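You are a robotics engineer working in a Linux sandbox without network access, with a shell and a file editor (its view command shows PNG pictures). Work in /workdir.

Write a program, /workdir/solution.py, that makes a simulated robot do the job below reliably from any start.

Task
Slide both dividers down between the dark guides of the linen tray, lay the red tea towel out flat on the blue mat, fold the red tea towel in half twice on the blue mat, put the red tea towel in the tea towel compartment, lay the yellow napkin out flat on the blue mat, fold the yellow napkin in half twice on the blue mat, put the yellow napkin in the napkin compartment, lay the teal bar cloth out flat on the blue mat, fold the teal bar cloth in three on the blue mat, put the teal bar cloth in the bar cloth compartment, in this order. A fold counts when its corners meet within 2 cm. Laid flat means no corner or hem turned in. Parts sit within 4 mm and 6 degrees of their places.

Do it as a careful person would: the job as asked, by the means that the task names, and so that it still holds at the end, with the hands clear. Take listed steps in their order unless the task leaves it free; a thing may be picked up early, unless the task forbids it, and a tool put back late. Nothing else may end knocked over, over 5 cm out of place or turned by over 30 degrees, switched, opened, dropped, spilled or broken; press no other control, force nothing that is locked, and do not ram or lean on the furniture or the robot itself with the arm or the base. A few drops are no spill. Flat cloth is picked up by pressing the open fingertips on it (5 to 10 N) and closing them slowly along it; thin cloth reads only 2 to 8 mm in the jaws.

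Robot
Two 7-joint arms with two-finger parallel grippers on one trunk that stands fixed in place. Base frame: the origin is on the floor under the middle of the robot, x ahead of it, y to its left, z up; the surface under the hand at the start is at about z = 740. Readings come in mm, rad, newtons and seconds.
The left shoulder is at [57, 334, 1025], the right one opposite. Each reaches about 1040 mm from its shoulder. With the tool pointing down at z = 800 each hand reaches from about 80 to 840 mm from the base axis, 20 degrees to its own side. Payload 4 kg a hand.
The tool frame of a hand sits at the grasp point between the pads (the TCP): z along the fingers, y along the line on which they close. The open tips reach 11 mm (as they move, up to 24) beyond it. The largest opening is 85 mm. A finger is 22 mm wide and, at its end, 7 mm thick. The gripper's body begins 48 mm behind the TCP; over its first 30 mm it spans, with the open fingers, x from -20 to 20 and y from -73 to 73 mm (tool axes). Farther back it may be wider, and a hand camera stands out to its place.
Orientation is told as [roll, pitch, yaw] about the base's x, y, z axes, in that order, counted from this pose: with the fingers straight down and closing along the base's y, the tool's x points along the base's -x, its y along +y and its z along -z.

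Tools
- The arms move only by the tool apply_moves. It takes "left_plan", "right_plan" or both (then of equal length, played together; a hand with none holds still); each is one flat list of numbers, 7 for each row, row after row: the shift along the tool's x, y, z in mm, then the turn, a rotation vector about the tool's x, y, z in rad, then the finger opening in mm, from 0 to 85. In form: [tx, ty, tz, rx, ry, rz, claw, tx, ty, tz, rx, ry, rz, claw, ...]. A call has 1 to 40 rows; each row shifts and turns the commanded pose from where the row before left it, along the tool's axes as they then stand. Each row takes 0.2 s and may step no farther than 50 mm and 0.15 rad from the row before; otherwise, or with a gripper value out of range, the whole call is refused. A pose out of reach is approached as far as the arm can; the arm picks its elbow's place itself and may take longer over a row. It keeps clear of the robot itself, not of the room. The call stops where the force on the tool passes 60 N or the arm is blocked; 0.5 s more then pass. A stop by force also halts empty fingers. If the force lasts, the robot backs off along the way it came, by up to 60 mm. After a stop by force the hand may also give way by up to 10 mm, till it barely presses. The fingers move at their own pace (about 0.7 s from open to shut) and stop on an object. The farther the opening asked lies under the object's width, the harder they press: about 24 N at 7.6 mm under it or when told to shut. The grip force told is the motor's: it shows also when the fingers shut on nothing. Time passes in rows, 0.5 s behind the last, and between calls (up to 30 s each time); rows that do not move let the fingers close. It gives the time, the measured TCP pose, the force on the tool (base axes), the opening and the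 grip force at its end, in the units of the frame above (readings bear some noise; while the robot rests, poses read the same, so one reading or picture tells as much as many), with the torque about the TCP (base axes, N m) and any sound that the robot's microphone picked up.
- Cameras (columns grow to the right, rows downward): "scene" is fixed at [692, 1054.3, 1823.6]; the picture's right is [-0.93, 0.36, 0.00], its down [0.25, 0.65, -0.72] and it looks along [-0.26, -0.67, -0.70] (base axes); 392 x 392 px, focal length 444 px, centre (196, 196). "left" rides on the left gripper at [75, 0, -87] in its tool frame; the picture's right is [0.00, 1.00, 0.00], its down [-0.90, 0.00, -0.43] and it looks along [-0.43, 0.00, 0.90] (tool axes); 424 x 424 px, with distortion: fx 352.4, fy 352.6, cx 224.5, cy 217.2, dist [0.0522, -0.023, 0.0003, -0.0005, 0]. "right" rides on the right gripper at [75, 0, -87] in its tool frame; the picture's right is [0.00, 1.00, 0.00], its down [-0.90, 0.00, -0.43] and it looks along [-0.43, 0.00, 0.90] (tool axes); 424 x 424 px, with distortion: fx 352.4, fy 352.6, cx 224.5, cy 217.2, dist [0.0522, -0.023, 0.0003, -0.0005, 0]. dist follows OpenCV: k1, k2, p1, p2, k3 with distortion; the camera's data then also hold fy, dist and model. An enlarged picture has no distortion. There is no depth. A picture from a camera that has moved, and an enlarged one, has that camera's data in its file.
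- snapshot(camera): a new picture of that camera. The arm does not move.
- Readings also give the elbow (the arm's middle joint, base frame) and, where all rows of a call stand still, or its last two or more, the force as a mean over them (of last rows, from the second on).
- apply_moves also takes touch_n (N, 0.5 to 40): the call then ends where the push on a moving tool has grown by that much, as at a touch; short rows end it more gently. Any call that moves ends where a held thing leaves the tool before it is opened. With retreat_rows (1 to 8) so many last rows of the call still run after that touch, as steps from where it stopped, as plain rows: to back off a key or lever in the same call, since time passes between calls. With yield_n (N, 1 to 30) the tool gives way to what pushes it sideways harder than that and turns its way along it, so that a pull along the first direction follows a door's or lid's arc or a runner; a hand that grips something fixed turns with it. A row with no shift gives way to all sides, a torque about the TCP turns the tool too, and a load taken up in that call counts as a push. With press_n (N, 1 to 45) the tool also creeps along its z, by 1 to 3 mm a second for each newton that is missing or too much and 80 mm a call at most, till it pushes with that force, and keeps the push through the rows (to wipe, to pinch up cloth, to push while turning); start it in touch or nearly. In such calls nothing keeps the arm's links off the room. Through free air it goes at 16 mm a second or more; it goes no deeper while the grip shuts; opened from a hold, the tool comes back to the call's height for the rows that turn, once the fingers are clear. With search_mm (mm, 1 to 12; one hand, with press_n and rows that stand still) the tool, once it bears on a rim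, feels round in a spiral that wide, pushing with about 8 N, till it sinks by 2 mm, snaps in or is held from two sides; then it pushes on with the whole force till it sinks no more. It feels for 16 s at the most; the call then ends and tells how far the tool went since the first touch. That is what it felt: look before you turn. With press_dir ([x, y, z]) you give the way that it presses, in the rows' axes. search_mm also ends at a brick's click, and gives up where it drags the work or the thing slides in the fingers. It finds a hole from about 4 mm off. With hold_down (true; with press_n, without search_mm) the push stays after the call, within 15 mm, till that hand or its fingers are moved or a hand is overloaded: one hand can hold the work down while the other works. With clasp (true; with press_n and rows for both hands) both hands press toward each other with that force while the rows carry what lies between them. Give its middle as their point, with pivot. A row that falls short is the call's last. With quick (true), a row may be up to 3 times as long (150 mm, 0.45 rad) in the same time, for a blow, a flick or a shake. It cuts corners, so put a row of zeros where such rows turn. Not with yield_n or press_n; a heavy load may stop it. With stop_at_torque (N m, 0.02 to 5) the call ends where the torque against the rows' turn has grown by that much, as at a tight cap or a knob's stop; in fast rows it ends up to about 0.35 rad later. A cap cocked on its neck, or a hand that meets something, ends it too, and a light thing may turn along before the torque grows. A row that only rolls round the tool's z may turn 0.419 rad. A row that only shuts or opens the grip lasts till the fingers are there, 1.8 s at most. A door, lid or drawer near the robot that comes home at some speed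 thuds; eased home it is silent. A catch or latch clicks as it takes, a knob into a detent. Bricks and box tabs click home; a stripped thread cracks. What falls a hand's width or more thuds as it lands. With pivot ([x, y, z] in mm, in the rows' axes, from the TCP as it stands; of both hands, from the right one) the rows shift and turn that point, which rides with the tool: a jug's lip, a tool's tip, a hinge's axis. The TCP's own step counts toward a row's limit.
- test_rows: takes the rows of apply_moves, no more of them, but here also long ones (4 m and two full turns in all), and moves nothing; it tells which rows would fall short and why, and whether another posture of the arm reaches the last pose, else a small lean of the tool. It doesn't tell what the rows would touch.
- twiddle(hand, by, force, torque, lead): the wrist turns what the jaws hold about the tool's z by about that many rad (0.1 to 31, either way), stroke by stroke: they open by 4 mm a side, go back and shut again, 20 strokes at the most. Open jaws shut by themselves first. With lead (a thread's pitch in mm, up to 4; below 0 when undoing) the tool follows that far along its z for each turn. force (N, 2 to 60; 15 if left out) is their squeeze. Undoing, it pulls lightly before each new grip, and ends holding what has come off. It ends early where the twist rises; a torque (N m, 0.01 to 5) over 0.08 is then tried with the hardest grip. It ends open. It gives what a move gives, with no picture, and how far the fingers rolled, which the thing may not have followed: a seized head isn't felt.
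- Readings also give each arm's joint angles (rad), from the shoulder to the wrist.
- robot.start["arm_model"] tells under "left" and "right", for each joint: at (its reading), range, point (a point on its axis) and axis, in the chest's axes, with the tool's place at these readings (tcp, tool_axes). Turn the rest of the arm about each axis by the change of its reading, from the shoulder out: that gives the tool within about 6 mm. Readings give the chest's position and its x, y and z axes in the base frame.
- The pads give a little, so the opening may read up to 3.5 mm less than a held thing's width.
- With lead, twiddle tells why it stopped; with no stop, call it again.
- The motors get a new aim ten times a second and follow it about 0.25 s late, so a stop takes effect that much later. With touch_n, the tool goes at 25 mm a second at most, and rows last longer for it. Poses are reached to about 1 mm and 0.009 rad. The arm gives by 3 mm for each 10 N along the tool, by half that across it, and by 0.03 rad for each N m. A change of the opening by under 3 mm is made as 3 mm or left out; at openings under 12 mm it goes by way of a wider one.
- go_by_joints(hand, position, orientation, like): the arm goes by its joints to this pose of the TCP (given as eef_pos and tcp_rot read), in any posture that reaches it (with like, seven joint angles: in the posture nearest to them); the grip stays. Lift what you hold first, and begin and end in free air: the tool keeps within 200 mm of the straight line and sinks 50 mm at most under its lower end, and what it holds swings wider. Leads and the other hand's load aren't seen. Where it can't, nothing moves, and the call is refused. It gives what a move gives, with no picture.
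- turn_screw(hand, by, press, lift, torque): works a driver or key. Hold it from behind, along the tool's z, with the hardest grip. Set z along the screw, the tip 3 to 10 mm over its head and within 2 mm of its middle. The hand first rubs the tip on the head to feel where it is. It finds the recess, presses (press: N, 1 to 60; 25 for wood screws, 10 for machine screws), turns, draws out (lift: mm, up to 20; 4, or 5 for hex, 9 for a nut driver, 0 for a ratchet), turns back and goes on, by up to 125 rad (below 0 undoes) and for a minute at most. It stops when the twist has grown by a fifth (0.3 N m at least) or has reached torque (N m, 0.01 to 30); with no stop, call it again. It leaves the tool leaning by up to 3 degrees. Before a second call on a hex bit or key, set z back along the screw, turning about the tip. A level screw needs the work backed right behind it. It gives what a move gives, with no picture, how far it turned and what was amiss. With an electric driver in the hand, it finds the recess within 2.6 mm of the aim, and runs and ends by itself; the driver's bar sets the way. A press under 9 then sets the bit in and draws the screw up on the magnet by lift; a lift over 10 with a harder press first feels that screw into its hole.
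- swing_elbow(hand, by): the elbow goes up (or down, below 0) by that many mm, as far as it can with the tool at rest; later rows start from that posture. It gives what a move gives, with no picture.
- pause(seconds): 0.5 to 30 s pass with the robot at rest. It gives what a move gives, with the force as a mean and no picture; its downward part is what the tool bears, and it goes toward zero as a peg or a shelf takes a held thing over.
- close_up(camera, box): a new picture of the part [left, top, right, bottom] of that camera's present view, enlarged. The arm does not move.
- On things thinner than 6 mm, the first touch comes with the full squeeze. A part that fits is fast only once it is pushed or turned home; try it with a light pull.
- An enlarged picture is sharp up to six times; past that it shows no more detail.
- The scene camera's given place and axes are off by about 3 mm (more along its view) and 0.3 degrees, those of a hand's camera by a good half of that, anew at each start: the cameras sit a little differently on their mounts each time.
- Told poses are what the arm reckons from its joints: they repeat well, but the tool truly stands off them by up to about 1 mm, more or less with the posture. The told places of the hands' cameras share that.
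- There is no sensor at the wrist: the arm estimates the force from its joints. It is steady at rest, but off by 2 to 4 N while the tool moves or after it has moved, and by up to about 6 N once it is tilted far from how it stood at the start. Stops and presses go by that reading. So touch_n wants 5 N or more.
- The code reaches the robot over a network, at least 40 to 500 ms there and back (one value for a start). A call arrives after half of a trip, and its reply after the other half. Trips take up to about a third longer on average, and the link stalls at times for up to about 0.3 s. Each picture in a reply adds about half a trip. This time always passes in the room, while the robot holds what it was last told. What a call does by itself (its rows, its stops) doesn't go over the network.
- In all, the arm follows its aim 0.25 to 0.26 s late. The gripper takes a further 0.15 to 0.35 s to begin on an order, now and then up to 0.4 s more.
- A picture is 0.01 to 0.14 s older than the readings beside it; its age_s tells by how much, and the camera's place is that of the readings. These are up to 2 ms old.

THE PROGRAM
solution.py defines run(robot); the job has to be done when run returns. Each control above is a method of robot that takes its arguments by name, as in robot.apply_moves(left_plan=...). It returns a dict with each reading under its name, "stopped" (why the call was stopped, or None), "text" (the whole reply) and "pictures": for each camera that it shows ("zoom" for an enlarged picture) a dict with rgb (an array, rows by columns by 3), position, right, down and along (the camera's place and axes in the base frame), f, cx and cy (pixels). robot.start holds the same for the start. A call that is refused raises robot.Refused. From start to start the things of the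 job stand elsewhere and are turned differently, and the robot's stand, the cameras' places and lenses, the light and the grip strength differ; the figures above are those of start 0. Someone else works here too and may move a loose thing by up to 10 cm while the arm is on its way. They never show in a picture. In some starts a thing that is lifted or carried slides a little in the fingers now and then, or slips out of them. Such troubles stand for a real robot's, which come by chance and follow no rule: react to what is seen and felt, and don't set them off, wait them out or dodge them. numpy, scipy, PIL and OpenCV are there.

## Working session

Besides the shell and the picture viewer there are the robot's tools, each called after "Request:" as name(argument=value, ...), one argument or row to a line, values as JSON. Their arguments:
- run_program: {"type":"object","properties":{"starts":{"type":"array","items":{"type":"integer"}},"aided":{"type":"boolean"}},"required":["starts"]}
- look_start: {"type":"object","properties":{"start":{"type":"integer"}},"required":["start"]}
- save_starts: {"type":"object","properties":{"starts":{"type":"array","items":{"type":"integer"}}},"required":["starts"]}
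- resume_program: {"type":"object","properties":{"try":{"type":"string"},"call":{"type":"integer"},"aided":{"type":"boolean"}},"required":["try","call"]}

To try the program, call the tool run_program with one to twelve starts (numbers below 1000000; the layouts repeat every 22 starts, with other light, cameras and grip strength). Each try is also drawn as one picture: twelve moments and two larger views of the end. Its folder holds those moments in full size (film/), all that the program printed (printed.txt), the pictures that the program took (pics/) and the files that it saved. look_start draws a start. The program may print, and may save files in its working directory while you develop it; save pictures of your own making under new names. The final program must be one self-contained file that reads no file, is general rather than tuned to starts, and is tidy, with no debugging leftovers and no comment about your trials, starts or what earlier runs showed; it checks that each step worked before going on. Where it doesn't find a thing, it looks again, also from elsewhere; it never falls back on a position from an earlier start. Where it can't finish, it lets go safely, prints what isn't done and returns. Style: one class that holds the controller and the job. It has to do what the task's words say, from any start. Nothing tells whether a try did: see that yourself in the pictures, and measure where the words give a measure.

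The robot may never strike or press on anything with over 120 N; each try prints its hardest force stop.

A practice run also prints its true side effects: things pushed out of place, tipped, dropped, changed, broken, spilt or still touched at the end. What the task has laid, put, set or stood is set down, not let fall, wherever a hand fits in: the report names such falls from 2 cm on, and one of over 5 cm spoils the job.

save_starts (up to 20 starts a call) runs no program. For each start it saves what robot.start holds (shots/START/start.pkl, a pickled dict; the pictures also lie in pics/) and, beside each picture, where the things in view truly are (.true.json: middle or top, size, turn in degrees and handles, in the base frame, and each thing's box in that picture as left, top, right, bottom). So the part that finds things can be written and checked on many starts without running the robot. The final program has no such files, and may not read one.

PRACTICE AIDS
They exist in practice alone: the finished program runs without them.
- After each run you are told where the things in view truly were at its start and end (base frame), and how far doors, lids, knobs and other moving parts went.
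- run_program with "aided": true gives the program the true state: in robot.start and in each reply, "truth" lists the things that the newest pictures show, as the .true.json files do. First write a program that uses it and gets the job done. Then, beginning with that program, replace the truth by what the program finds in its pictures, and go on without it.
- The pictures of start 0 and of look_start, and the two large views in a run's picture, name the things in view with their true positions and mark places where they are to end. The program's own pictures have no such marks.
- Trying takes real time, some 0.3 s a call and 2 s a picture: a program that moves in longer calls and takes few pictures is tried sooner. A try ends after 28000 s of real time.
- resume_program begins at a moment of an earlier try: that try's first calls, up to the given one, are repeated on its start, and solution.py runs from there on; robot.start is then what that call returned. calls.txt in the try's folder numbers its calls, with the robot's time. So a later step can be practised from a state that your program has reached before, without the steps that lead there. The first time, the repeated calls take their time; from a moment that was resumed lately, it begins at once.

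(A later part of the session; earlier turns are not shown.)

```bash
cd /workdir/dev; cat p4_cloth.py
```

```text
    # ------------------------------------------------------------------ handling cloth

    def work_fingers(self, hands, widths, draws, force):
        """Press the fingertips on the cloth and take them through the widths.

        A hand with a way in `draws` moves so that its finger on that side stays in its place."""
        for _ in range(3):
            now, first = self.poses(hands), min(self.width(hand) for hand in hands)
            path = [{hand: shifted(now[hand], [*draws.get(hand, np.zeros(2)) * (first - width) / 2, tip_rise(first) - tip_rise(width)])
                     for hand in hands} for width in widths]
            downward = {"press_dir": (-axes_of(*now.values())[2]).tolist()} if len(now) == 1 else {}
            if self.play(path, widths, press_n=force, **downward):
                return
            reached = min(self.width(hand) for hand in hands)
            widths = [reached] * 3 + [width for width in widths[:-1] if (width - reached) * (widths[-1] - reached) > 0] + widths[-1:]

    def pinch(self, poses, opening, draws={}, lift=(0, 0, 30), pile=0.0):
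        """Pinch the cloth at the given poses and raise it a little.  True if every hand has it.

        A hand that comes up empty tries again, with a wider bite, where its fingers met."""
        def at(height):
            return {hand: at_height(pose, self.level + height + pile * (height > 10) + 11 * np.sin(np.linalg.norm(pose[4:])) - tip_rise(opening))
                    for hand, pose in poses.items()}

        hands = list(poses)
        if not self.travel(eased(at(65), 20)[0], opening):
            return False
        for _ in range(3):
            if not self.move(at(32)):
                break
            self.move(at(7), step=5, touch_n=7)
            if any(self.pose(hand)[2] > pose[2] and self.force(hand)[2] > 4 for hand, pose in at(16).items()):
                break
            self.work_fingers(poses, [opening] * 5 + [*np.arange(opening - 5, 12, -5), 0, 0, 0], draws, 10)
            shut = {hand: at_height(pose, max(pose[2], self.level + 5)) for hand, pose in self.poses(hands).items()}
            self.move({hand: shifted(pose, lift) for hand, pose in shut.items()})
            if self.holds(hands):
                return True
            poses, opening, draws = {hand: shut[hand] for hand in hands if not self.holds([hand])}, min(opening + 8, 85), {}
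            self.grip.update(dict.fromkeys(poses, opening))
            self.move({**shut, **at(32)})
        return False

    def holds(self, hands):
        return all(self.width(hand) > 0.6 for hand in hands)

    def let_go(self, hands, opening=36.0):
        self.set_fingers(hands, opening)
        self.nudge(hands, [0, 0, 60], step=30)

    def give_up_hold(self, hands=HANDS):
        """Trail whatever the hands still hold down on the mat, and let go."""
        hands = sorted(hands, key=lambda hand: (self.holds([hand]), self.pose(hand)[2]))
        for hand in hands:
            pose = self.pose(hand)
            if hand == hands[-1] and self.holds([hand]):
                height = pose[2] - self.level
                toward = unit(self.mat - pose[:2]) * min(height, np.linalg.norm(self.mat - pose[:2]) + 60) * (height > 70)
                self.move(eased({hand: pose_at(pose[:2] + toward, self.level + 25, pose[3])})[0], step=30)
            self.set_fingers([hand], 50)
            self.nudge([hand], [0, 0, 30] - 50 * axes_of(self.pose(hand))[:, 2], step=30)
            self.move({hand: self.rest_pose(hand)})

    def plan_lay(self, holds, inward, span, landings, profile, face=1):
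        """A way to lift a cloth by two holds, keep them `span` apart and trail it down, with its cost.

        A hold is a spot and the direction in which the fingers close.  The cloth lies toward `inward`.
        The profile gives the way down as (distance to go, height, lean)."""
        drafts = []
        for (left, right), (trail, end, price) in itertools.product((holds, holds[::-1]), landings):
            line, centre = left[0] - right[0], (left[0] + right[0]) / 2
            outward = -face * np.sign(cross(line, inward)) * normal(line)
            turn = wrapped(bearing(trail) - bearing(outward))
            top, height = end - profile[0][0] * trail, profile[0][1]
            keys = [(centre, 0, 0, np.linalg.norm(line), 0, 20), (centre, 60, 0, span - 3, 0, 4),
                    ((2 * centre + top) / 3, max(height * 0.6, 80), 0.25, span - 3, 0, 1),
                    ((centre + 2 * top) / 3, height * 0.9, 0.65, span - 3, 0, 1), (top, height, 1, span - 3, 0, 1)]
            keys += [(end - back * trail, z, 1, span, lean, 1 if back else 8) for back, z, lean in profile]
            for yaws in itertools.product(yaws_across("left", *left), yaws_across("right", *right)):
                stations = [({hand: pose_at(middle + SIDE[hand] * apart / 2 * heading(bearing(line) + turn * share),
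                                            self.level + z, yaw + turn * share, lean * trail)
                              for hand, yaw in zip(HANDS, yaws)}, rocking) for middle, z, share, apart, lean, rocking in keys]
                drafts.append((stations, price + 0.1 * abs(turn)))
        return best_way(drafts)

    def line_of_hands(self):
        return self.pose("left")[:2] - self.pose("right")[:2]

    def tension(self):
        return (self.force("right") - self.force("left"))[:2] @ unit(self.line_of_hands()) / 2

    def stretch(self, longest):
        """Part the hands till the cloth between them is just taut; gives by how much they have parted."""
        line = self.line_of_hands()
        for _ in range(3 * (self.tension() < 3.5)):
            room = longest - np.linalg.norm(self.line_of_hands())
            parted = {hand: shifted(self.pose(hand), SIDE[hand] * room / 2 * unit(line)) for hand in HANDS}
            if room < 5 or self.move(parted, step=5, touch_n=5) or self.tension() > 1.8 or not self.holds(HANDS):
                break
        return self.line_of_hands() - line - (1.5 * np.clip(self.tension(), 0, 14) + 2) * unit(line)

    # ------------------------------------------------------------------ spreading
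    # The cloth is hung up by a pinch in its middle.  A corner that hangs out is taken flat between the
    # pads, and the free hand runs down its hem to the next corner.  So no corner gets a crease.

    def work_place(self):
        return np.array([self.mat[0], np.clip(0, self.mat[1] - 110, self.mat[1] + 20)])

    def is_free(self, spot):
        """Whether fingers can come down on a spot: on the table or in a compartment, and clear of the divider rest."""
        along, across = (spot - self.tray[:2]) @ box_axes(self.tray)[:2, :2]
        if abs(across) < INSIDE[1] / 2 - 40 and abs(along) < INSIDE[0] / 2 - 40:
            return np.abs(along - np.array(SLOTS)).min() > 40
        return spot[0] > self.mat[0] - MAT_SIZE[0] / 2 - 5 and all(
            depth_in(box, spot) < -28 for box in self.obstacles + [footprint(self.tray, TRAY)])

    def find_cloth(self, colour):
        """The shape of a cloth, wherever it lies."""
        for middle in self.sightings(lambda pic, places: patch_of(pic, colour, places, self.level + 10)[0]):
            hand = "left" if middle[1] > -100 else "right"
            for _ in range(2):
                self.travel(self.view_poses([hand], middle, 10), 85)
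                shape = self.shape_in([self.picture(hand)], colour, middle)
                if shape is None or shape["whole"]:
                    break
                middle = shape["middle"]
            if shape is not None:
                return shape
        raise Stuck(f"the {CLOTHS[colour]['name']} is not to be seen")

    def hang_up(self, shape, colour):
        """Pinch a cloth off its middle, so that one corner hangs lowest, and hold it up over the mat.

        Gives the hand that has it, or None."""
        outline, diagonal, drafts = shape["outline"], np.hypot(*CLOTHS[colour]["size"]), []
        offsets = (outline[::12] - shape["middle"]) * self.random.uniform(0.3, 0.5, (len(outline[::12]), 1))
        spots = shape["middle"] + offsets
        merits = np.array([min(depth_in(outline, spot), 30.) * self.is_free(spot) for spot in spots])
        merits += (merits > 12) * np.linalg.norm(offsets, axis=1) / 2
        for index in [*np.argsort(-merits)[:3], np.argmin(spots[:, 0] + 1000 * (merits <= 12))]:
            for hand, across in itertools.product(HANDS, (AHEAD, LEFTWARD)):
                for yaw in yaws_across(hand, spots[index], across) if merits[index] > 8 else ():
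                    stations = [(pose_at(spots[index], self.level, yaw), 20), (pose_at(spots[index], self.level + 60, yaw), 20),
                                (pose_at((3 * spots[index] + self.work_place()) / 4, self.level + 0.8 * diagonal, yaw), 1),
                                (pose_at(self.work_place(), self.level + min(diagonal, 420), SIDE[hand] * 0.85 * np.pi), 1)]
                    drafts.append(([({hand: pose}, rocking) for pose, rocking in stations], 0.3 * (hand == "right") - merits[index] / 100))
        way, _ = best_way(drafts, 6)
        if way is None:
            raise Stuck(f"the {CLOTHS[colour]['name']} is out of reach")
        (hand,) = way[0]
        self.travel({OTHER[hand]: self.rest_pose(OTHER[hand])})
        return hand if self.pinch(way[0], 44, pile=14) and self.move(*way[2:], step=35) and self.holds([hand]) else None

    def side_view(self, hand, colour, azimuth):
        """Look from the side at a cloth that hangs low over the mat.

        Gives the camera's place; for each downward tip of the outline, the lines of sight to it and
        to its edges; and a test that tells which places the cloth may fill."""
        axis, out = self.work_place(), heading(azimuth)
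        pose = pose_at(axis, self.level + 75, azimuth + SIDE[hand] * np.pi, 0.77 * out)
        self.move(eased({hand: shifted(pose, np.r_[265 * out, 118] - axes_of(pose) @ CAMERA)})[0], grip=85)
        pic = self.picture(hand)
        eye, places = pic["position"], grid((0, self.level + 60), (160, 120))
        xy, z = axis + places[..., :1] * normal(out), places[..., 1]
        behind = lifted(pic, xy, np.minimum(z, eye[2] - 1)[..., None], self.level)
        tint, seen = sample(pic, xy, z)
        seen &= np.linalg.norm(behind - xy, axis=-1) < 750
        maybe, sure = colour_masks(tint, colour)
        hides_mat = self.on_mat(behind, -6) & (tint[..., :2] @ MAT_TINT < 0.55 * MAT_TINT @ MAT_TINT)
        labels, _ = ndimage.label(ndimage.binary_opening(seen & (hides_mat | maybe & (distance_to(sure) < 24)), np.ones((2, 2))))
        parts = np.flatnonzero(np.bincount(labels[sure])[1:] > 40) + 1
        inner, tips = ndimage.binary_erosion(seen, iterations=3), []
        for label in parts:
            outline = outline_of(labels == label, places)
            heights = outline[:, 1] + 1e-6 * np.arange(len(outline))
            for index in np.flatnonzero(heights == ndimage.minimum_filter1d(heights, 31, mode="wrap")):
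                tip, *edges = points = outline[(index + np.array([0, -26, 26])) % len(outline)]
                if inner[tuple(np.round(tip - places[0, 0]).astype(int))] and cross(*(edges - tip)) < 60:
                    tips.append(np.c_[axis + points[:, :1] * normal(out), points[:, 1]] - eye)

        def may_fill(points):
            hits = eye + (points - eye) * ((axis - eye[:2]) @ out) / ((points - eye)[:, :2] @ out)[:, None]
            cells = np.c_[(hits[:, :2] - axis) @ normal(out), hits[:, 2]] - places[0, 0]
            return ndimage.map_coordinates(np.isin(labels, parts) | ~seen, cells.T, order=0, cval=1)

        self.hook("view", eye, tips)
        return eye, sorted(tips, key=lambda sights: sights[0, 2])[:5], may_fill

    def corner_holds(self, hand, colour):
        """The ways to take a corner of the cloth that hangs from the other hand.

        Each tells the holder's yaw that turns the corner's edge to this hand, the spot to take as seen from the
        holder, the hand's roll, the slant of the far hem, a cost, and what share of the fingers may meet cloth."""
        side, holder = SIDE[hand], self.pose(OTHER[hand])
        azimuths = sorted(side * np.array([0.75, 1.3, 1.85]), key=lambda azimuth: abs(azimuth - bearing(self.pose(hand)[4:])))
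        eyes, tips, tests = zip(*[self.side_view(hand, colour, azimuth) for azimuth in azimuths])
        lowest = min([eye[2] + found[0][0, 2] for eye, found in zip(eyes, tips) if found], default=0)
        for sights in itertools.product(*tips):
            tip, miss = meeting_point(eyes, [sight[0] for sight in sights])
            if miss > 4 or tip[2] < self.level + 8:
                continue
            hems, misfit = hems_at(tip, eyes, sights)
            for near, far in (hems, hems[::-1]):
                face, spot = np.cross(near, far), tip + 13 * near + 14 * far
                out = unit(normal(face[:2])) * np.sign(normal(face[:2]) @ (near - far)[:2])
                x, y, _ = axes_of(pose_at(spot, 0, bearing(out) + np.pi, 1.5 * out)).T
                roll = np.clip(np.arctan((face @ x) / (face @ y)), -0.6, 0.6)
                jaws = spot + (JAWS + [0, 0, 12]) @ axes_of(pose_at(spot, 0, bearing(out) + np.pi + roll, 1.5 * out)).T
                risk = np.all([may_fill(jaws) for may_fill in tests], 0).mean()
                cost = miss / 10 + 2 * misfit + 0.7 * far[2] + face[2] ** 2 + (tip[2] - lowest) / 60 + max(0, (holder[:2] - tip[:2]) @ out) / 80
                self.hook("tip", tip, miss, misfit, cost, risk, wrapped(side * 1.35 - bearing(out)))
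                for turn in wrapped(side * 1.35 - bearing(out)) + np.array([0, 2, -2]) * np.pi:
                    if wrist_room(OTHER[hand], shifted(holder, [0, 0, 0, turn])) > 0.25:
                        yield dict(yaw=holder[3] + turn, spot=spun(spot - holder[:3], turn), roll=roll, slant=np.arcsin(far[2]),
                                   cost=cost + 0.05 * abs(turn), risk=risk + 0.1 * (abs(turn) > 0.9))

    def turn_holder(self, holder, z, yaw, rise=0.0):
        """Hold the cloth at a height and a yaw, leaning so that the hand can still go up by `rise`, and let it settle."""
        self.move({holder: at_height(eased({holder: pose_at(self.work_place(), z + rise, yaw)})[0][holder], z)}, step=20)
        self.set_fingers([holder], *[0] * 6)

    def choose_corner(self, hand, colour):
        """Turn the hanging cloth till a corner shows that the fingers can reach freely.

        Gives the best way to take a tip, marked as sure if it is such a corner; None if no tip shows."""
        holder, options, yaws = OTHER[hand], [], []
        for _ in range(5):
            now = self.pose(holder)
            eye, tips, _ = self.side_view(hand, colour, SIDE[hand] * 0.75)
            rise = self.level + 60 - eye[2] - tips[0][0, 2] if tips else -90
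            if abs(rise) < 20 or now[2] + rise < self.level + 130:
                break
            self.turn_holder(holder, now[2] + rise, now[3], 80)
        for look in range(4):
            if yaws:
                unseen = [option for option in options if np.abs(wrapped(option["yaw"] - np.array(yaws))).min() > 0.4]
                if look > 1 and options and min([option["cost"] for option in unseen], default=2) > 1.5:
                    break
                unseen.append(dict(cost=1.9, yaw=SIDE[holder] * (0.2 * np.pi + (abs(yaws[-1]) + 0.9) % (1.5 * np.pi))))
                self.turn_holder(holder, self.pose(holder)[2], min(unseen, key=lambda option: option["cost"])["yaw"], 80)
            if not self.holds([holder]):
                return None
            yaws.append(self.pose(holder)[3])
            options = [option for option in options if abs(wrapped(option["yaw"] - yaws[-1])) > 0.4] + list(self.corner_holds(hand, colour))
            options.sort(key=lambda option: option["cost"] + 3 * option["risk"])
            for option in options:
                if option["risk"] < 0.12 + 0.05 * look and option["cost"] + 3 * option["risk"] < 1.45 + 0.1 * look:
                    return dict(option, sure=True)
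        return dict(options[0], sure=False) if options else None

    def take_tip(self, hand, colour, hold):
        """Take a tip of the cloth that the other hand holds up.  True if the hand has it."""
        holder, out = OTHER[hand], heading(SIDE[hand] * 1.35)
        self.hook("choice", hold)
        pose = pose_at(self.work_place() + hold["spot"][:2], self.level + 150, SIDE[hand] * (1.35 + np.pi) + hold["roll"], 1.5 * out)
        self.move({hand: shifted(pose, [*190 * out, 40])}, grip=38)
        self.turn_holder(holder, pose[2] - hold["spot"][2], hold["yaw"])
        pose[:3], ahead = self.pose(holder)[:3] + hold["spot"], axes_of(pose)[:, 2]
        self.move({hand: shifted(pose, -70 * ahead)}, {hand: shifted(pose, (12 if hold["sure"] else 20) * ahead)}, step=28)
        self.hook("at tip", hand)
        self.set_fingers([hand], 0)
        if not self.holds([hand]):
            self.move({hand: shifted(pose, -150 * ahead)})
        return self.holds([hand])

    def holds_one_layer(self, hand, colour):
        return self.holds([hand]) and self.width(hand) < CLOTHS[colour]["thickness"] + 0.3

    def tracing(self, hand, top, down, back):
        """The level pose of a hand at the hem that hangs from the other one."""
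        lean = np.clip(np.arctan2(down, back), 1.1, 1.38) if down > 150 else 1.38
        return {hand: pose_at(top[:2] + [0, SIDE[hand] * back], top[2] - down, SIDE[hand] * OUTWARD, (0, SIDE[hand] * lean))}

    def presenting(self, hand, colour, lean):
        """The pose from which a hand lets a cloth hang by its corner, with a hem toward the other hand."""
        z = self.level + np.hypot(*CLOTHS[colour]["size"]) + 20
        return eased({hand: pose_at(self.work_place(), z, SIDE[hand] * np.pi / 2, (0, SIDE[hand] * min(lean, 1.2)))}, 5)[0]

    def present(self, holder, colour, lean):
        """Let the cloth hang from one hand, with the other one open and ready beside it."""
        self.grip[OTHER[holder]] = 40
        self.move({**self.presenting(holder, colour, lean), **self.tracing(OTHER[holder], self.presenting(holder, colour, 0)[holder], 100, 190)}, step=30)
        self.set_fingers([holder], *[0] * 5)

    def hand_over(self, hand, colour):
        """Raise the hand that has a corner, rolling it with the cloth while the other one swings round and lets go."""
        other, side = OTHER[hand], SIDE[hand]
        low, high, top = self.pose(hand), self.pose(other), self.presenting(hand, colour, 0)[hand]
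        way = []
        for share in (1 / 3, 2 / 3, 1):
            pose = low + share * (pose_at(top, top[2], top[3] + side * (np.pi - 2.1), (0, side * 1.4)) - low)
            apart = min(np.linalg.norm(high[:3] - low[:3]) * (1 - 0.25 * share), 330 - 130 * share)
            swung = pose[:3] + [-apart * np.sin(2.1 * share), -35 * side * share, apart * np.cos(2.1 * share)]
            way.append(eased({hand: pose, other: np.r_[swung, high[3:]]})[0])
        if not self.move(*way, step=30):
            return False
        self.set_fingers([other], 50)
        self.nudge([other], [0, -side * 120, 30])
        return self.holds([hand])

    def trace_hem(self, hand, colour, lengths, held, lean):
        """Run loose jaws down the hem from the other hand, which has `held` of it, and take the next corner.

        Whether the hem is still between the pads is felt by shutting them.  They back away from it till they
        lose it, and so learn where to take it near its edge.  Gives which of the lengths it has, or None."""
        holder, gap = OTHER[hand], CLOTHS[colour]["thickness"] + 7
        self.present(holder, colour, lean)
        top = self.pose(holder)

        def at(along, back):
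            return self.tracing(hand, top, np.sqrt(along ** 2 - back ** 2), back)

        def slide(*stations):
            path = [self.poses([hand])] + self.path_through(stations, 18)
            self.play(path + path[-1:] * 4, [gap] * (len(path) + 3) + [0])
            self.hook("slid", hand)
            return self.holds([hand]) and self.width(hand) < gap - 2

        def slide_from_top(end, back, bow=8):
            self.move(self.tracing(hand, top, top[2] - self.pose(hand)[2], 170), self.tracing(hand, top, 30, 90), grip=40)
            self.move(at(30, -4), step=20)
            self.hook("enter", hand)
            return slide(at(end / 2, back / 2 - bow), at(end, back))

        length, end = lengths[0], lengths[0] - held - 20
        back = next((back for back in (0.3 * end - 40, 0.2 * end - 50) if self.holds([holder]) and slide_from_top(end, back)), None)
        if back is None:
            return None
        if lengths[-1] > length and slide(at(end + lengths[-1] - length, back + 16)):
            length, end, back = lengths[-1], end + lengths[-1] - length, back + 16
        if self.holds([hand]) or slide_from_top(end, back):
            while back < 150 and slide(at(end - 50, back - 8), at(end, back + 14)):
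                back += 14
        taken = any(slide_from_top(end, back - margin, bow) and self.holds_one_layer(hand, colour) for margin, bow in ((6, 10), (16, 20)))
        return length if taken else None

    def lay_out(self, tracer, colour, slant):
        """Draw the hem between the hands level and taut, trail the cloth down on the mat and let go.

        The hands lean far out at first, so that the pull goes through the very hem.  Then they tilt forward:
        as the hem goes slack, it falls away from the cloth.  The first corner lands as it lies in the jaws."""
        holder, now, (width, depth) = OTHER[tracer], self.poses(), CLOTHS[colour]["size"]
        span, room = np.linalg.norm(now[holder][:3] - now[tracer][:3]), max(MAT_SIZE[1] - width - 40, 0) / 2
        end = self.mat + [depth - 176, np.clip(60 - self.mat[1], 0, room)]
        cramped = {"left": 0, "right": np.interp(end[1] - width / 2 - footprint(self.tray, TRAY)[:, 1].max(), [80, 200], [0.45, 0])}
        wide = {holder: 1.45, tracer: max(slant, 0) + 0.5}
        low = {holder: 1.45, tracer: 0.45 - cramped[tracer]}
        aside = SIDE[holder] * (np.pi / 2 + 0.85 * np.clip(slant, 0, 0.9))
        landing = np.r_[aside + SIDE[holder] * np.pi / 2, (1 - cramped[holder]) * heading(aside)]

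        def station(to_go, z, span, tilt, leans, swing=np.pi / 2, landed=0.0):
            half = span / 2 * np.array([0, SIDE[holder] * np.sin(swing), np.cos(swing)])
            poses = {hand: shifted(tilted(pose_at(end - [to_go, 0], self.level + z, SIDE[hand] * yaw, (0, SIDE[hand] * leans[hand])), tilt), way * half)
                     for hand, yaw, way in ((holder, np.pi / 2, 1), (tracer, OUTWARD, -1))}
            poses[holder][3:] += landed * (landing - poses[holder][3:])
            return eased(poses)[0]

        def taut():
            return np.linalg.norm(self.line_of_hands() + self.stretch(width - 5))

        height = (now[holder][2] + now[tracer][2]) / 2 - self.level
        if not self.move(station(depth / 2, height + 10, span - 8, 0, {holder: 1.3, tracer: 1.3}, 0.8),
                         station(depth / 2, depth + 30, span - 8, 0, wide), step=30):
            return False
        span = taut()
        self.hook("taut", span)
        if not (self.holds(HANDS) and self.move(station(depth / 2 + 30, depth + 30, span, 0.8, wide), station(depth + 35, depth + 20, span - 2, 0.8, low), step=30)):
            return False
        span = taut()
        self.hook("taut", span)
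        way = [station(to_go, 18 + share * (depth - 36), span + 5 * landed, 0.7, low, landed=landed)
               for to_go, share, landed in ((depth + 20, 1, 0), (0.66 * depth + 28, 0.66, 0.4), (0.33 * depth + 30, 0.3, 0.8), (25, 0.04, 1), (0, 0, 1))]
        if not (self.holds(HANDS) and self.move(*way, step=30)):
            return False
        self.hook("down")
        self.set_fingers(HANDS, 21)
        drawn = shifted(self.pose(holder), [34, SIDE[holder] * (28 - 45 * cramped[holder]), 8])
        self.move({**station(-52, 16, span, 0.5, low, landed=1), holder: drawn},
                  {**station(-58, 80, span, 0.3, low, landed=1), holder: shifted(drawn, [0, 0, 70])}, step=20)
        return True

    def open_in_air(self, shape, colour):
        """Take a cloth up, get hold of both ends of a long hem and lay it down by these.

        A hold that proves not to be on a corner still serves to hang the cloth anew, with another tip lowest."""
        holder = self.hang_up(shape, colour)
        for _ in range(4):
            hold = holder and self.choose_corner(OTHER[holder], colour)
            if hold is None:
                return False
            if not self.take_tip(OTHER[holder], colour, hold):
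                continue
            lengths, slant = sorted(set(CLOTHS[colour]["size"])), hold["slant"]
            while True:
                holder, length = OTHER[holder], None
                if not self.hand_over(holder, colour):
                    return False
                sure = hold["sure"] and self.holds_one_layer(holder, colour)
                for lean, held in ((0.55, 26), (0.25, 46)) * sure:
                    length = self.trace_hem(OTHER[holder], colour, lengths, held, slant + lean)
                    if length is not None or not self.holds([holder]):
                        break
                if length is None or not self.holds(HANDS):
                    break
                if length == lengths[-1]:
                    if self.lay_out(OTHER[holder], colour, slant):
                        return True
                    break
                lengths, slant = lengths[1:], 0
            holder = next((hand for hand in (holder, OTHER[holder]) if self.holds([hand])), None)
            if holder is None:
                return False
            self.present(holder, colour, 0)
            self.turn_holder(holder, self.pose(holder)[2], SIDE[holder] * 0.85 * np.pi, 80)
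        return False
```

```bash
cd /workdir/dev; cat p1_head.py
```

```text
"""Fit the dividers into the linen tray, then spread, fold and put away three cloths.

Lengths are in mm and angles in rad, in the base frame.  A pose is the vector
[x, y, z, yaw, lean_x, lean_y]: the place of the shut fingertips, the turn about the vertical
(not wrapped, as the wrist cannot pass its stop) and the way in which the wrist leans over.
"""
import itertools

import cv2
import numpy as np
from scipy import ndimage, optimize
from scipy.spatial.transform import Rotation

HANDS = ("left", "right")
SIDE = {"left": 1, "right": -1}
OTHER = {"left": "right", "right": "left"}
SHOULDER = {"left": np.array([58., 334., 1025.]), "right": np.array([58., -334., 1025.])}
UPPER_ARM, FOREARM, HAND = 421.0, 314.0, 334.0
REACH = (270.0, 715.0)      # shoulder to wrist, with a margin
TIP = 24.5                  # shut fingertips beyond the TCP
CAMERA = np.array([75., 0., -87. - TIP])    # from the fingertips, along the tool's axes
DOWN = np.diag([-1., 1., -1.])
AHEAD, LEFTWARD = np.eye(2)
OUTWARD = 1.5 * np.pi       # yaw (times SIDE) with the camera on the hand's own side
# Balls that cover a hand: x, y, z from the fingertips along the tool's axes, and the radius.
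HAND_BALLS = np.array([[0, 24, -10, 14], [0, -24, -10, 14], [0, 36, -50, 20], [0, -36, -50, 20], [0, 40, -85, 28],
                       [0, -40, -85, 28], [0, 0, -120, 55], [62, 0, -130, 35], [40, 20, -190, 38], [40, -20, -190, 38],
                       [0, 0, -190, 52], [0, 0, -255, 50], [0, 0, -HAND, 55]], float)
# Places on the fingers, opened by 38 mm, that must pass a hanging corner freely.
JAWS = np.array([(x, way * y, z) for way in (1, -1) for x in (-11, 3) for y, z in ((19, 0), (26, 0), (19, -18), (19, -36), (36, -50))], float)
ARM_RADII = np.r_[HAND_BALLS[:, 3], [55.] * 4]

MAT_SIZE = np.array([360., 480.])
MAT_TINT = np.array([-0.27, 0.245])
TRAY = np.array([493., 296., 48.])
INSIDE = np.array([477., 280.])
DIVIDER = np.array([277., 6., 40.])
SLOTS = (60.5, -120.5)      # along the tray, from its middle
CLOTHS = {
    "red": dict(name="red tea towel", size=(412., 273.), thickness=2., leaves=4, compartment=(63.5, 238.5)),
    "yellow": dict(name="yellow napkin", size=(275., 275.), thickness=2., leaves=4, compartment=(-117.5, 57.5)),
    "teal": dict(name="teal bar cloth", size=(247., 247.), thickness=5., leaves=3, compartment=(-238.5, -123.5)),
}


class Stuck(Exception):
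    """A step could not be done."""


# ---------------------------------------------------------------------- geometry

def unit(v):
    v = np.asarray(v, float)
    return v / max(np.linalg.norm(v), 1e-9)


def cross(a, b):
    return a[..., 0] * b[..., 1] - a[..., 1] * b[..., 0]


def normal(v):
    return np.array([-v[1], v[0]])


def heading(angle):
    return np.array([np.cos(angle), np.sin(angle)])


def bearing(v):
    return np.arctan2(v[1], v[0])


def wrapped(angle, period=2 * np.pi):
    return (angle + period / 2) % period - period / 2


def depth_in(polygon, point):
    """How far a point lies inside a polygon; below zero outside it."""
    return cv2.pointPolygonTest(polygon.astype(np.float32), tuple(map(float, point)), True)


def pose_at(xy, z, yaw, lean=(0., 0.)):
    return np.array([xy[0], xy[1], z, yaw, lean[0], lean[1]], float)


def spun(vectors, angle):
    """Vectors turned about the vertical."""
    return Rotation.from_rotvec([0, 0, angle]).apply(vectors)


def tilted(pose, angle):
    """A pose turned about the y axis through its fingertips, with its top forward."""
    turn = Rotation.from_rotvec([0, angle, 0]) * Rotation.from_rotvec([-pose[5], pose[4], 0])
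    up, (_, _, z, w) = turn.apply([0, 0, 1]), turn.as_quat()
    return pose_at(pose, pose[2], pose[3] + 2 * np.arctan(z / w), unit(up[:2]) * np.arccos(min(up[2], 1)))


def at_height(pose, z):
    return pose_at(pose, z, pose[3], pose[4:])


def shifted(pose, by):
    return pose + np.r_[by, np.zeros(6 - len(by))]


def axes_of(pose):
    c, s = np.cos(pose[3]), np.sin(pose[3])
    return cv2.Rodrigues(np.array([-pose[5], pose[4], 0.]))[0] @ np.array([[-c, -s, 0], [-s, c, 0], [0, 0, -1.]])


def wrist_of(hand, pose):
    """The wrist's place as seen from the shoulder."""
    return pose[:3] - HAND * axes_of(pose)[:, 2] - SHOULDER[hand]


def wrist_room(hand, pose):
    """How far the hand may still turn before the last joint meets its stop."""
    turn = SIDE[hand] * (pose[3] - bearing(wrist_of(hand, pose)))
    return min(turn, 2 * np.pi - turn)


def yaws_across(hand, xy, across):
    """The yaws at which a hand's fingers close along a direction, the one with most room first."""
    middle = bearing(np.asarray(xy) - SHOULDER[hand][:2]) + SIDE[hand] * np.pi
    best = middle + wrapped(bearing(across) - np.pi / 2 - middle, np.pi)
    return best, best - np.copysign(np.pi, best - middle)


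def arm_of(hand, pose):
    """The middles of the balls that cover an arm, and by how many mm the pose overtaxes it."""
    axes = axes_of(pose)
    balls = pose[:3] + HAND_BALLS[:, :3] @ axes.T
    span = np.linalg.norm(balls[-1] - SHOULDER[hand])
    toward = (balls[-1] - SHOULDER[hand]) / span
    along = min((span ** 2 + UPPER_ARM ** 2 - FOREARM ** 2) / (2 * span), UPPER_ARM)
    elbow = SHOULDER[hand] + along * toward + np.sqrt(UPPER_ARM ** 2 - along ** 2) * unit([0, 0, 1] - toward[2] * toward)
    bend = np.arccos(np.clip(unit(balls[-1] - elbow) @ axes[:, 2], -1, 1))
    forearm = balls[-1] + np.outer([0.25, 0.5, 0.75, 1], elbow - balls[-1])
    return np.vstack([balls, forearm]), [REACH[0] - span, span - REACH[1], 200 * (bend - 1.92)]


def gap_between(first, second):
    return (np.linalg.norm(first[:, None] - second, axis=2) - ARM_RADII[:, None] - ARM_RADII).min()


def faults(poses, gap=12.0):
    """By how many mm poses are out of reach, or bring the two arms too close together."""
    arms = [arm_of(hand, pose) for hand, pose in poses.items()]
    excess = [value for _, strains in arms for value in strains]
    if len(arms) == 2:
        excess.append(gap - gap_between(arms[0][0], arms[1][0]))
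    return np.maximum(excess, 0)


def tip_rise(opening):
    """How far the fingertips draw back as they open."""
    return 57 * (1 - np.sqrt(1 - (opening / 114 - 0.1) ** 2))


def eased(poses, rocking=1.0):
    """The poses, leaning as little as frees them of faults, and the cost of it (inf if nothing does).

    `rocking` weighs a lean that lifts one fingertip above the other."""
    def leaning(x):
        return {hand: pose + np.r_[0, 0, 0, 0, a * heading(pose[3]) + b / rocking * normal(heading(pose[3]))]
                for (hand, pose), (a, b) in zip(poses.items(), x.reshape(-1, 2))}

    x = np.zeros(2 * len(poses))
    if faults(poses).max() > 0:
        x = optimize.least_squares(lambda x: np.r_[x, faults(leaning(x)) / 2], x, max_nfev=25, xtol=1e-3, ftol=1e-3).x
    leant = leaning(x)
    room = min(wrist_room(hand, pose) for hand, pose in leant.items())
    if faults(leant).max() > 4 or room < 0.05 or np.abs(x).max() > (0.42 if rocking > 10 else 0.9):
        return leant, np.inf
    return leant, x @ x + max(0, 0.4 - room)


def eased_way(stations):
    """Ease each (poses, rocking) of a way; gives the poses and the summed cost."""
    way, total = [], 0.0
    for poses, rocking in stations:
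        poses, cost = eased(poses, rocking)
        way.append(poses)
        total += cost * (4 if rocking > 10 else 1)
        if total == np.inf:
            break
    return way, total


def best_way(drafts, tries=4):
    """Of drafts (stations, price), the eased way that costs least, and its cost."""
    rough = [price + sum(faults(poses).sum() for poses, _ in stations[::2] + stations[-1:]) / 400 for stations, price in drafts]
    best = None, np.inf
    for index in np.argsort(rough):
        stations, price = drafts[index]
        if tries and price < best[1] - 0.05 and min(wrist_room(h, p) for poses, _ in stations for h, p in poses.items()) > 0:
            way, cost = eased_way(stations)
            best = min(best, (way, cost + price), key=lambda option: option[1])
            tries -= 1
    return best


# ---------------------------------------------------------------------- pictures

def project(pic, points):
    """Pixels of points in the base frame."""
    d = np.asarray(points, float) - pic["position"]
    depth = np.maximum(d @ pic["along"], 1.0)
    x, y = d @ pic["right"] / depth, d @ pic["down"] / depth
    if "dist" in pic:
        k1, k2, p1, p2, k3 = pic["dist"]
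        r2 = np.minimum(x * x + y * y, 1.5)
        gain = 1 + r2 * (k1 + r2 * (k2 + r2 * k3))
        x, y = x * gain + 2 * p1 * x * y + p2 * (r2 + 2 * x * x), y * gain + p1 * (r2 + 2 * y * y) + 2 * p2 * x * y
    return np.stack([pic["cx"] + pic["f"] * x, pic["cy"] + pic.get("fy", pic["f"]) * y], -1)


def sample(pic, xy, z):
    """Tint and brightness at a 2-D array of places on a level, and where these are in view."""
    pixels = project(pic, np.dstack([xy, np.broadcast_to(z, xy.shape[:2])])).astype(np.float32) - 0.5
    seen = cv2.remap(pic["clear"], pixels, None, cv2.INTER_NEAREST) > 0
    return cv2.remap(pic["tint"], pixels, None, cv2.INTER_LINEAR), seen


def grid(middle, half, step=1.0):
    spans = [m + np.arange(-h, h, step) for m, h in zip(middle, np.broadcast_to(half, 2))]
    return np.dstack(np.meshgrid(*spans, indexing="ij"))


def tint_of(rgb):
    """Log red/green and log blue/green, counted from the table's grey, and log brightness."""
    level = np.log(cv2.GaussianBlur(rgb.astype(np.float32), (0, 0), 0.7) + 4)
    tint = level[..., [0, 2]] - level[..., 1:2]
    lit = tint[level[..., 1] > np.log(35)]
    grey = np.array([0.07, -0.06])
    for spread in (0.13, 0.06, 0.04):
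        near = np.concatenate([t[np.abs(t - grey).max(1) < spread] for t in (lit, lit - MAT_TINT)])
        if len(near) > 500:
            grey = np.median(near, 0)
    return np.dstack([tint - grey, level[..., 1]]).astype(np.float32)


def colour_masks(tint, colour):
    """Where a colour may be, and where it surely is."""
    red, blue = tint[..., 0], tint[..., 1]
    if colour == "blue":
        near = np.abs(tint[..., :2] - MAT_TINT).max(-1)
        return near < 0.12, near < 0.05
    if colour == "bamboo":
        maybe = (blue < -0.22) & (red < -0.85 * blue) & (red > -0.33 * blue)
        return maybe, maybe & (blue > -0.7)
    if colour == "teal":
        return (red < -0.2) & (blue < 0.02 - 0.25 * red) & (blue > -0.2), (red < -0.45) & (np.abs(blue) < 0.15)
    if colour == "yellow":
        return (blue < -0.2) & (red > 0.02) & (red < -0.75 * blue), (blue < -0.8) & (red < -0.4 * blue) & (red > 0)
    maybe = (blue > -0.16 - 0.15 * red) & (blue < -0.045 + 0.35 * np.maximum(red - 0.03, 0)) & (red > -0.02)
    return maybe, (red > 0.6) & (blue > -0.25)


def distance_to(mask):
    return cv2.distanceTransform((~mask).astype(np.uint8), cv2.DIST_L2, 5)


def main_part(mask, votes):
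    """The joined part of a mask that holds most of the votes, with its holes filled."""
    labels, count = ndimage.label(mask)
    return ndimage.binary_fill_holes(labels == 1 + np.bincount(labels[votes], minlength=count + 2)[1:].argmax())


def patch_of(pic, colour, places, z):
    """The main patch of a colour on a grid of places (None without one), and the grid's seen part."""
    tint, seen = sample(pic, places, z)
    maybe, sure = colour_masks(tint, colour)
    step = np.linalg.norm(places[1, 0] - places[0, 0])
    kernel = np.ones((3, 3), np.uint8)
    sure &= seen
    maybe &= seen & (distance_to(sure) * step < 24)
    maybe = cv2.morphologyEx(cv2.morphologyEx(maybe.astype(np.uint8), cv2.MORPH_OPEN, kernel), cv2.MORPH_CLOSE, kernel)
    patch = main_part(maybe, sure)
    return (patch if (patch & sure).sum() * step ** 2 > 300 else None), seen


def outline_of(mask, places):
    """A patch's outline, anticlockwise, at steps of 1 mm."""
    contour = max(cv2.findContours(mask.astype(np.uint8), cv2.RETR_EXTERNAL, cv2.CHAIN_APPROX_NONE)[0], key=len)[:, 0]
    points = ndimage.gaussian_filter1d(places[contour[:, 1], contour[:, 0]], 1.0, axis=0, mode="wrap")
    if cross(points, np.roll(points, -1, 0)).sum() < 0:
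        points = points[::-1]
    points = np.vstack([points, points[:1]])
    run = np.r_[0, np.cumsum(np.linalg.norm(np.diff(points, axis=0), axis=1))]
    steps = np.arange(0, run[-1], 1.0)
    return np.c_[np.interp(steps, run, points[:, 0]), np.interp(steps, run, points[:, 1])]


def lifted(pic, xy, z, height):
    """The place at another height on the line of sight to a place."""
    eye = pic["position"]
    return eye[:2] + (xy - eye[:2]) * (eye[2] - height) / (eye[2] - z)


def quad_of(outline):
    """The four corners, anticlockwise, of the straight-sided figure that fits an outline, and the worst misfit."""
    quad = cv2.boxPoints(cv2.minAreaRect(outline.astype(np.float32))).astype(float)
    if cross(quad[1] - quad[0], quad[2] - quad[1]) < 0:
        quad = quad[::-1]
    for _ in range(2):
        sides = np.roll(quad, -1, 0) - quad
        off = np.array([cross(unit(side), outline - start) for start, side in zip(quad, sides)])
        lines = []
        for k in range(4):
            points = outline[np.abs(off).argmin(0) == k]
            if len(points) < 10:
                return quad, np.inf
            lines.append(cv2.fitLine(points.astype(np.float32), cv2.DIST_L1, 0, 0.01, 0.01).ravel().astype(float))
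        quad = np.array([a[2:] + a[:2] * cross(b[2:] - a[2:], b[:2]) / cross(a[:2], b[:2])
                         for a, b in zip(np.roll(lines, 1, 0), lines)])
    return quad, np.abs(off).min(0).max()


def meeting_point(eyes, sights):
    """The place nearest to lines of sight, and by how much the worst of them misses it."""
    across = [np.eye(3) - np.outer(unit(sight), unit(sight)) for sight in sights]
    point = np.linalg.solve(np.sum(across, 0), np.sum([a @ eye for a, eye in zip(across, eyes)], 0))
    return point, max(np.linalg.norm(a @ (point - eye)) for a, eye in zip(across, eyes))


def hems_at(tip, eyes, sights):
    """The directions of a hanging corner's two hems that best fit its edges in the views, and the misfit."""
    turns = np.array(list(itertools.product(np.arange(0, np.pi, 0.08), np.arange(-0.7, 0.71, 0.14), np.arange(-0.7, 0.71, 0.1))))
    hems = Rotation.from_euler("ZXY", turns).as_matrix() @ np.array([[1, -1], [0, 0], [1, 1]]) / np.sqrt(2)
    misfit = 0.05 * (turns[:, 1:] ** 2).sum(1)
    for eye, sight in zip(eyes, sights):
        right = unit(np.cross(tip - eye, [0, 0, 1]))
        up = np.cross(right, unit(tip - eye))
        edges = np.array([unit(edge) - unit(sight[0]) for edge in sight[1:]])
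        misfit += ((np.sort(np.arctan2(right @ hems, up @ hems)) - np.sort(np.arctan2(edges @ right, edges @ up))) ** 2).sum(1)
    return hems[misfit.argmin()].T, misfit.min()


# A box is the vector [x, y, z, yaw, pitch, roll].  A view is a camera's place, a level, and the
# points on that level behind the outline of what the camera sees of bamboo.

def box_axes(box):
    return Rotation.from_euler("ZYX", box[3:]).as_matrix()


def box_corners(box, size):
    return box[:3] + np.array(list(itertools.product((-0.5, 0.5), repeat=3))) * size @ box_axes(box).T


def footprint(box, size):
    return cv2.convexHull(box_corners(box, size)[:, :2].astype(np.float32))[:, 0].astype(float)


def off_box(views, box, size):
    """How far each point of the views lies outside a box's outline."""
    corners, distances = box_corners(box, size), []
    for eye, z, points in views:
        shadow = eye[:2] + (corners[:, :2] - eye[:2]) * (eye[2] - z) / (eye[2] - corners[:, 2:])
        hull = shadow[cv2.convexHull(shadow.astype(np.float32), returnPoints=False)[:, 0]]
        out = -normal((np.roll(hull, -1, 0) - hull).T)
        out /= np.linalg.norm(out, axis=0)
        distances.append((points @ out - (hull * out.T).sum(1)).max(1))
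    return np.concatenate(distances)


def fit_box(views, box, size, free, scales):
    """The box that fits the views best when its `free` entries may change, with ever less regard for strays."""
    box, units = box.copy(), np.array([1, 1, 1, 0.007, 0.007, 0.05])[free]

    def misfit(x):
        trial = box.copy()
        trial[free] += x * units
        return np.r_[off_box(views, trial, size), 0.05 * x]

    for scale in scales:
        box[free] += units * optimize.least_squares(misfit, np.zeros(len(free)), loss="arctan", f_scale=scale, max_nfev=15, ftol=1e-4).x
    return box


def view_of(pic, mask, seen, places, z):
    contours = cv2.findContours(mask.astype(np.uint8), cv2.RETR_EXTERNAL, cv2.CHAIN_APPROX_NONE)[0]
    columns, rows = np.vstack([np.zeros((0, 1, 2), int), *contours])[::3, 0].T
    inside = ndimage.binary_erosion(seen, iterations=4)[rows, columns]
    return pic["position"], z, places[rows[inside], columns[inside]]


def without(views, dropped):
    parts = np.split(dropped, np.cumsum([len(points) for _, _, points in views])[:-1])
    return [(eye, z, points[~part]) for (eye, z, points), part in zip(views, parts)]
```

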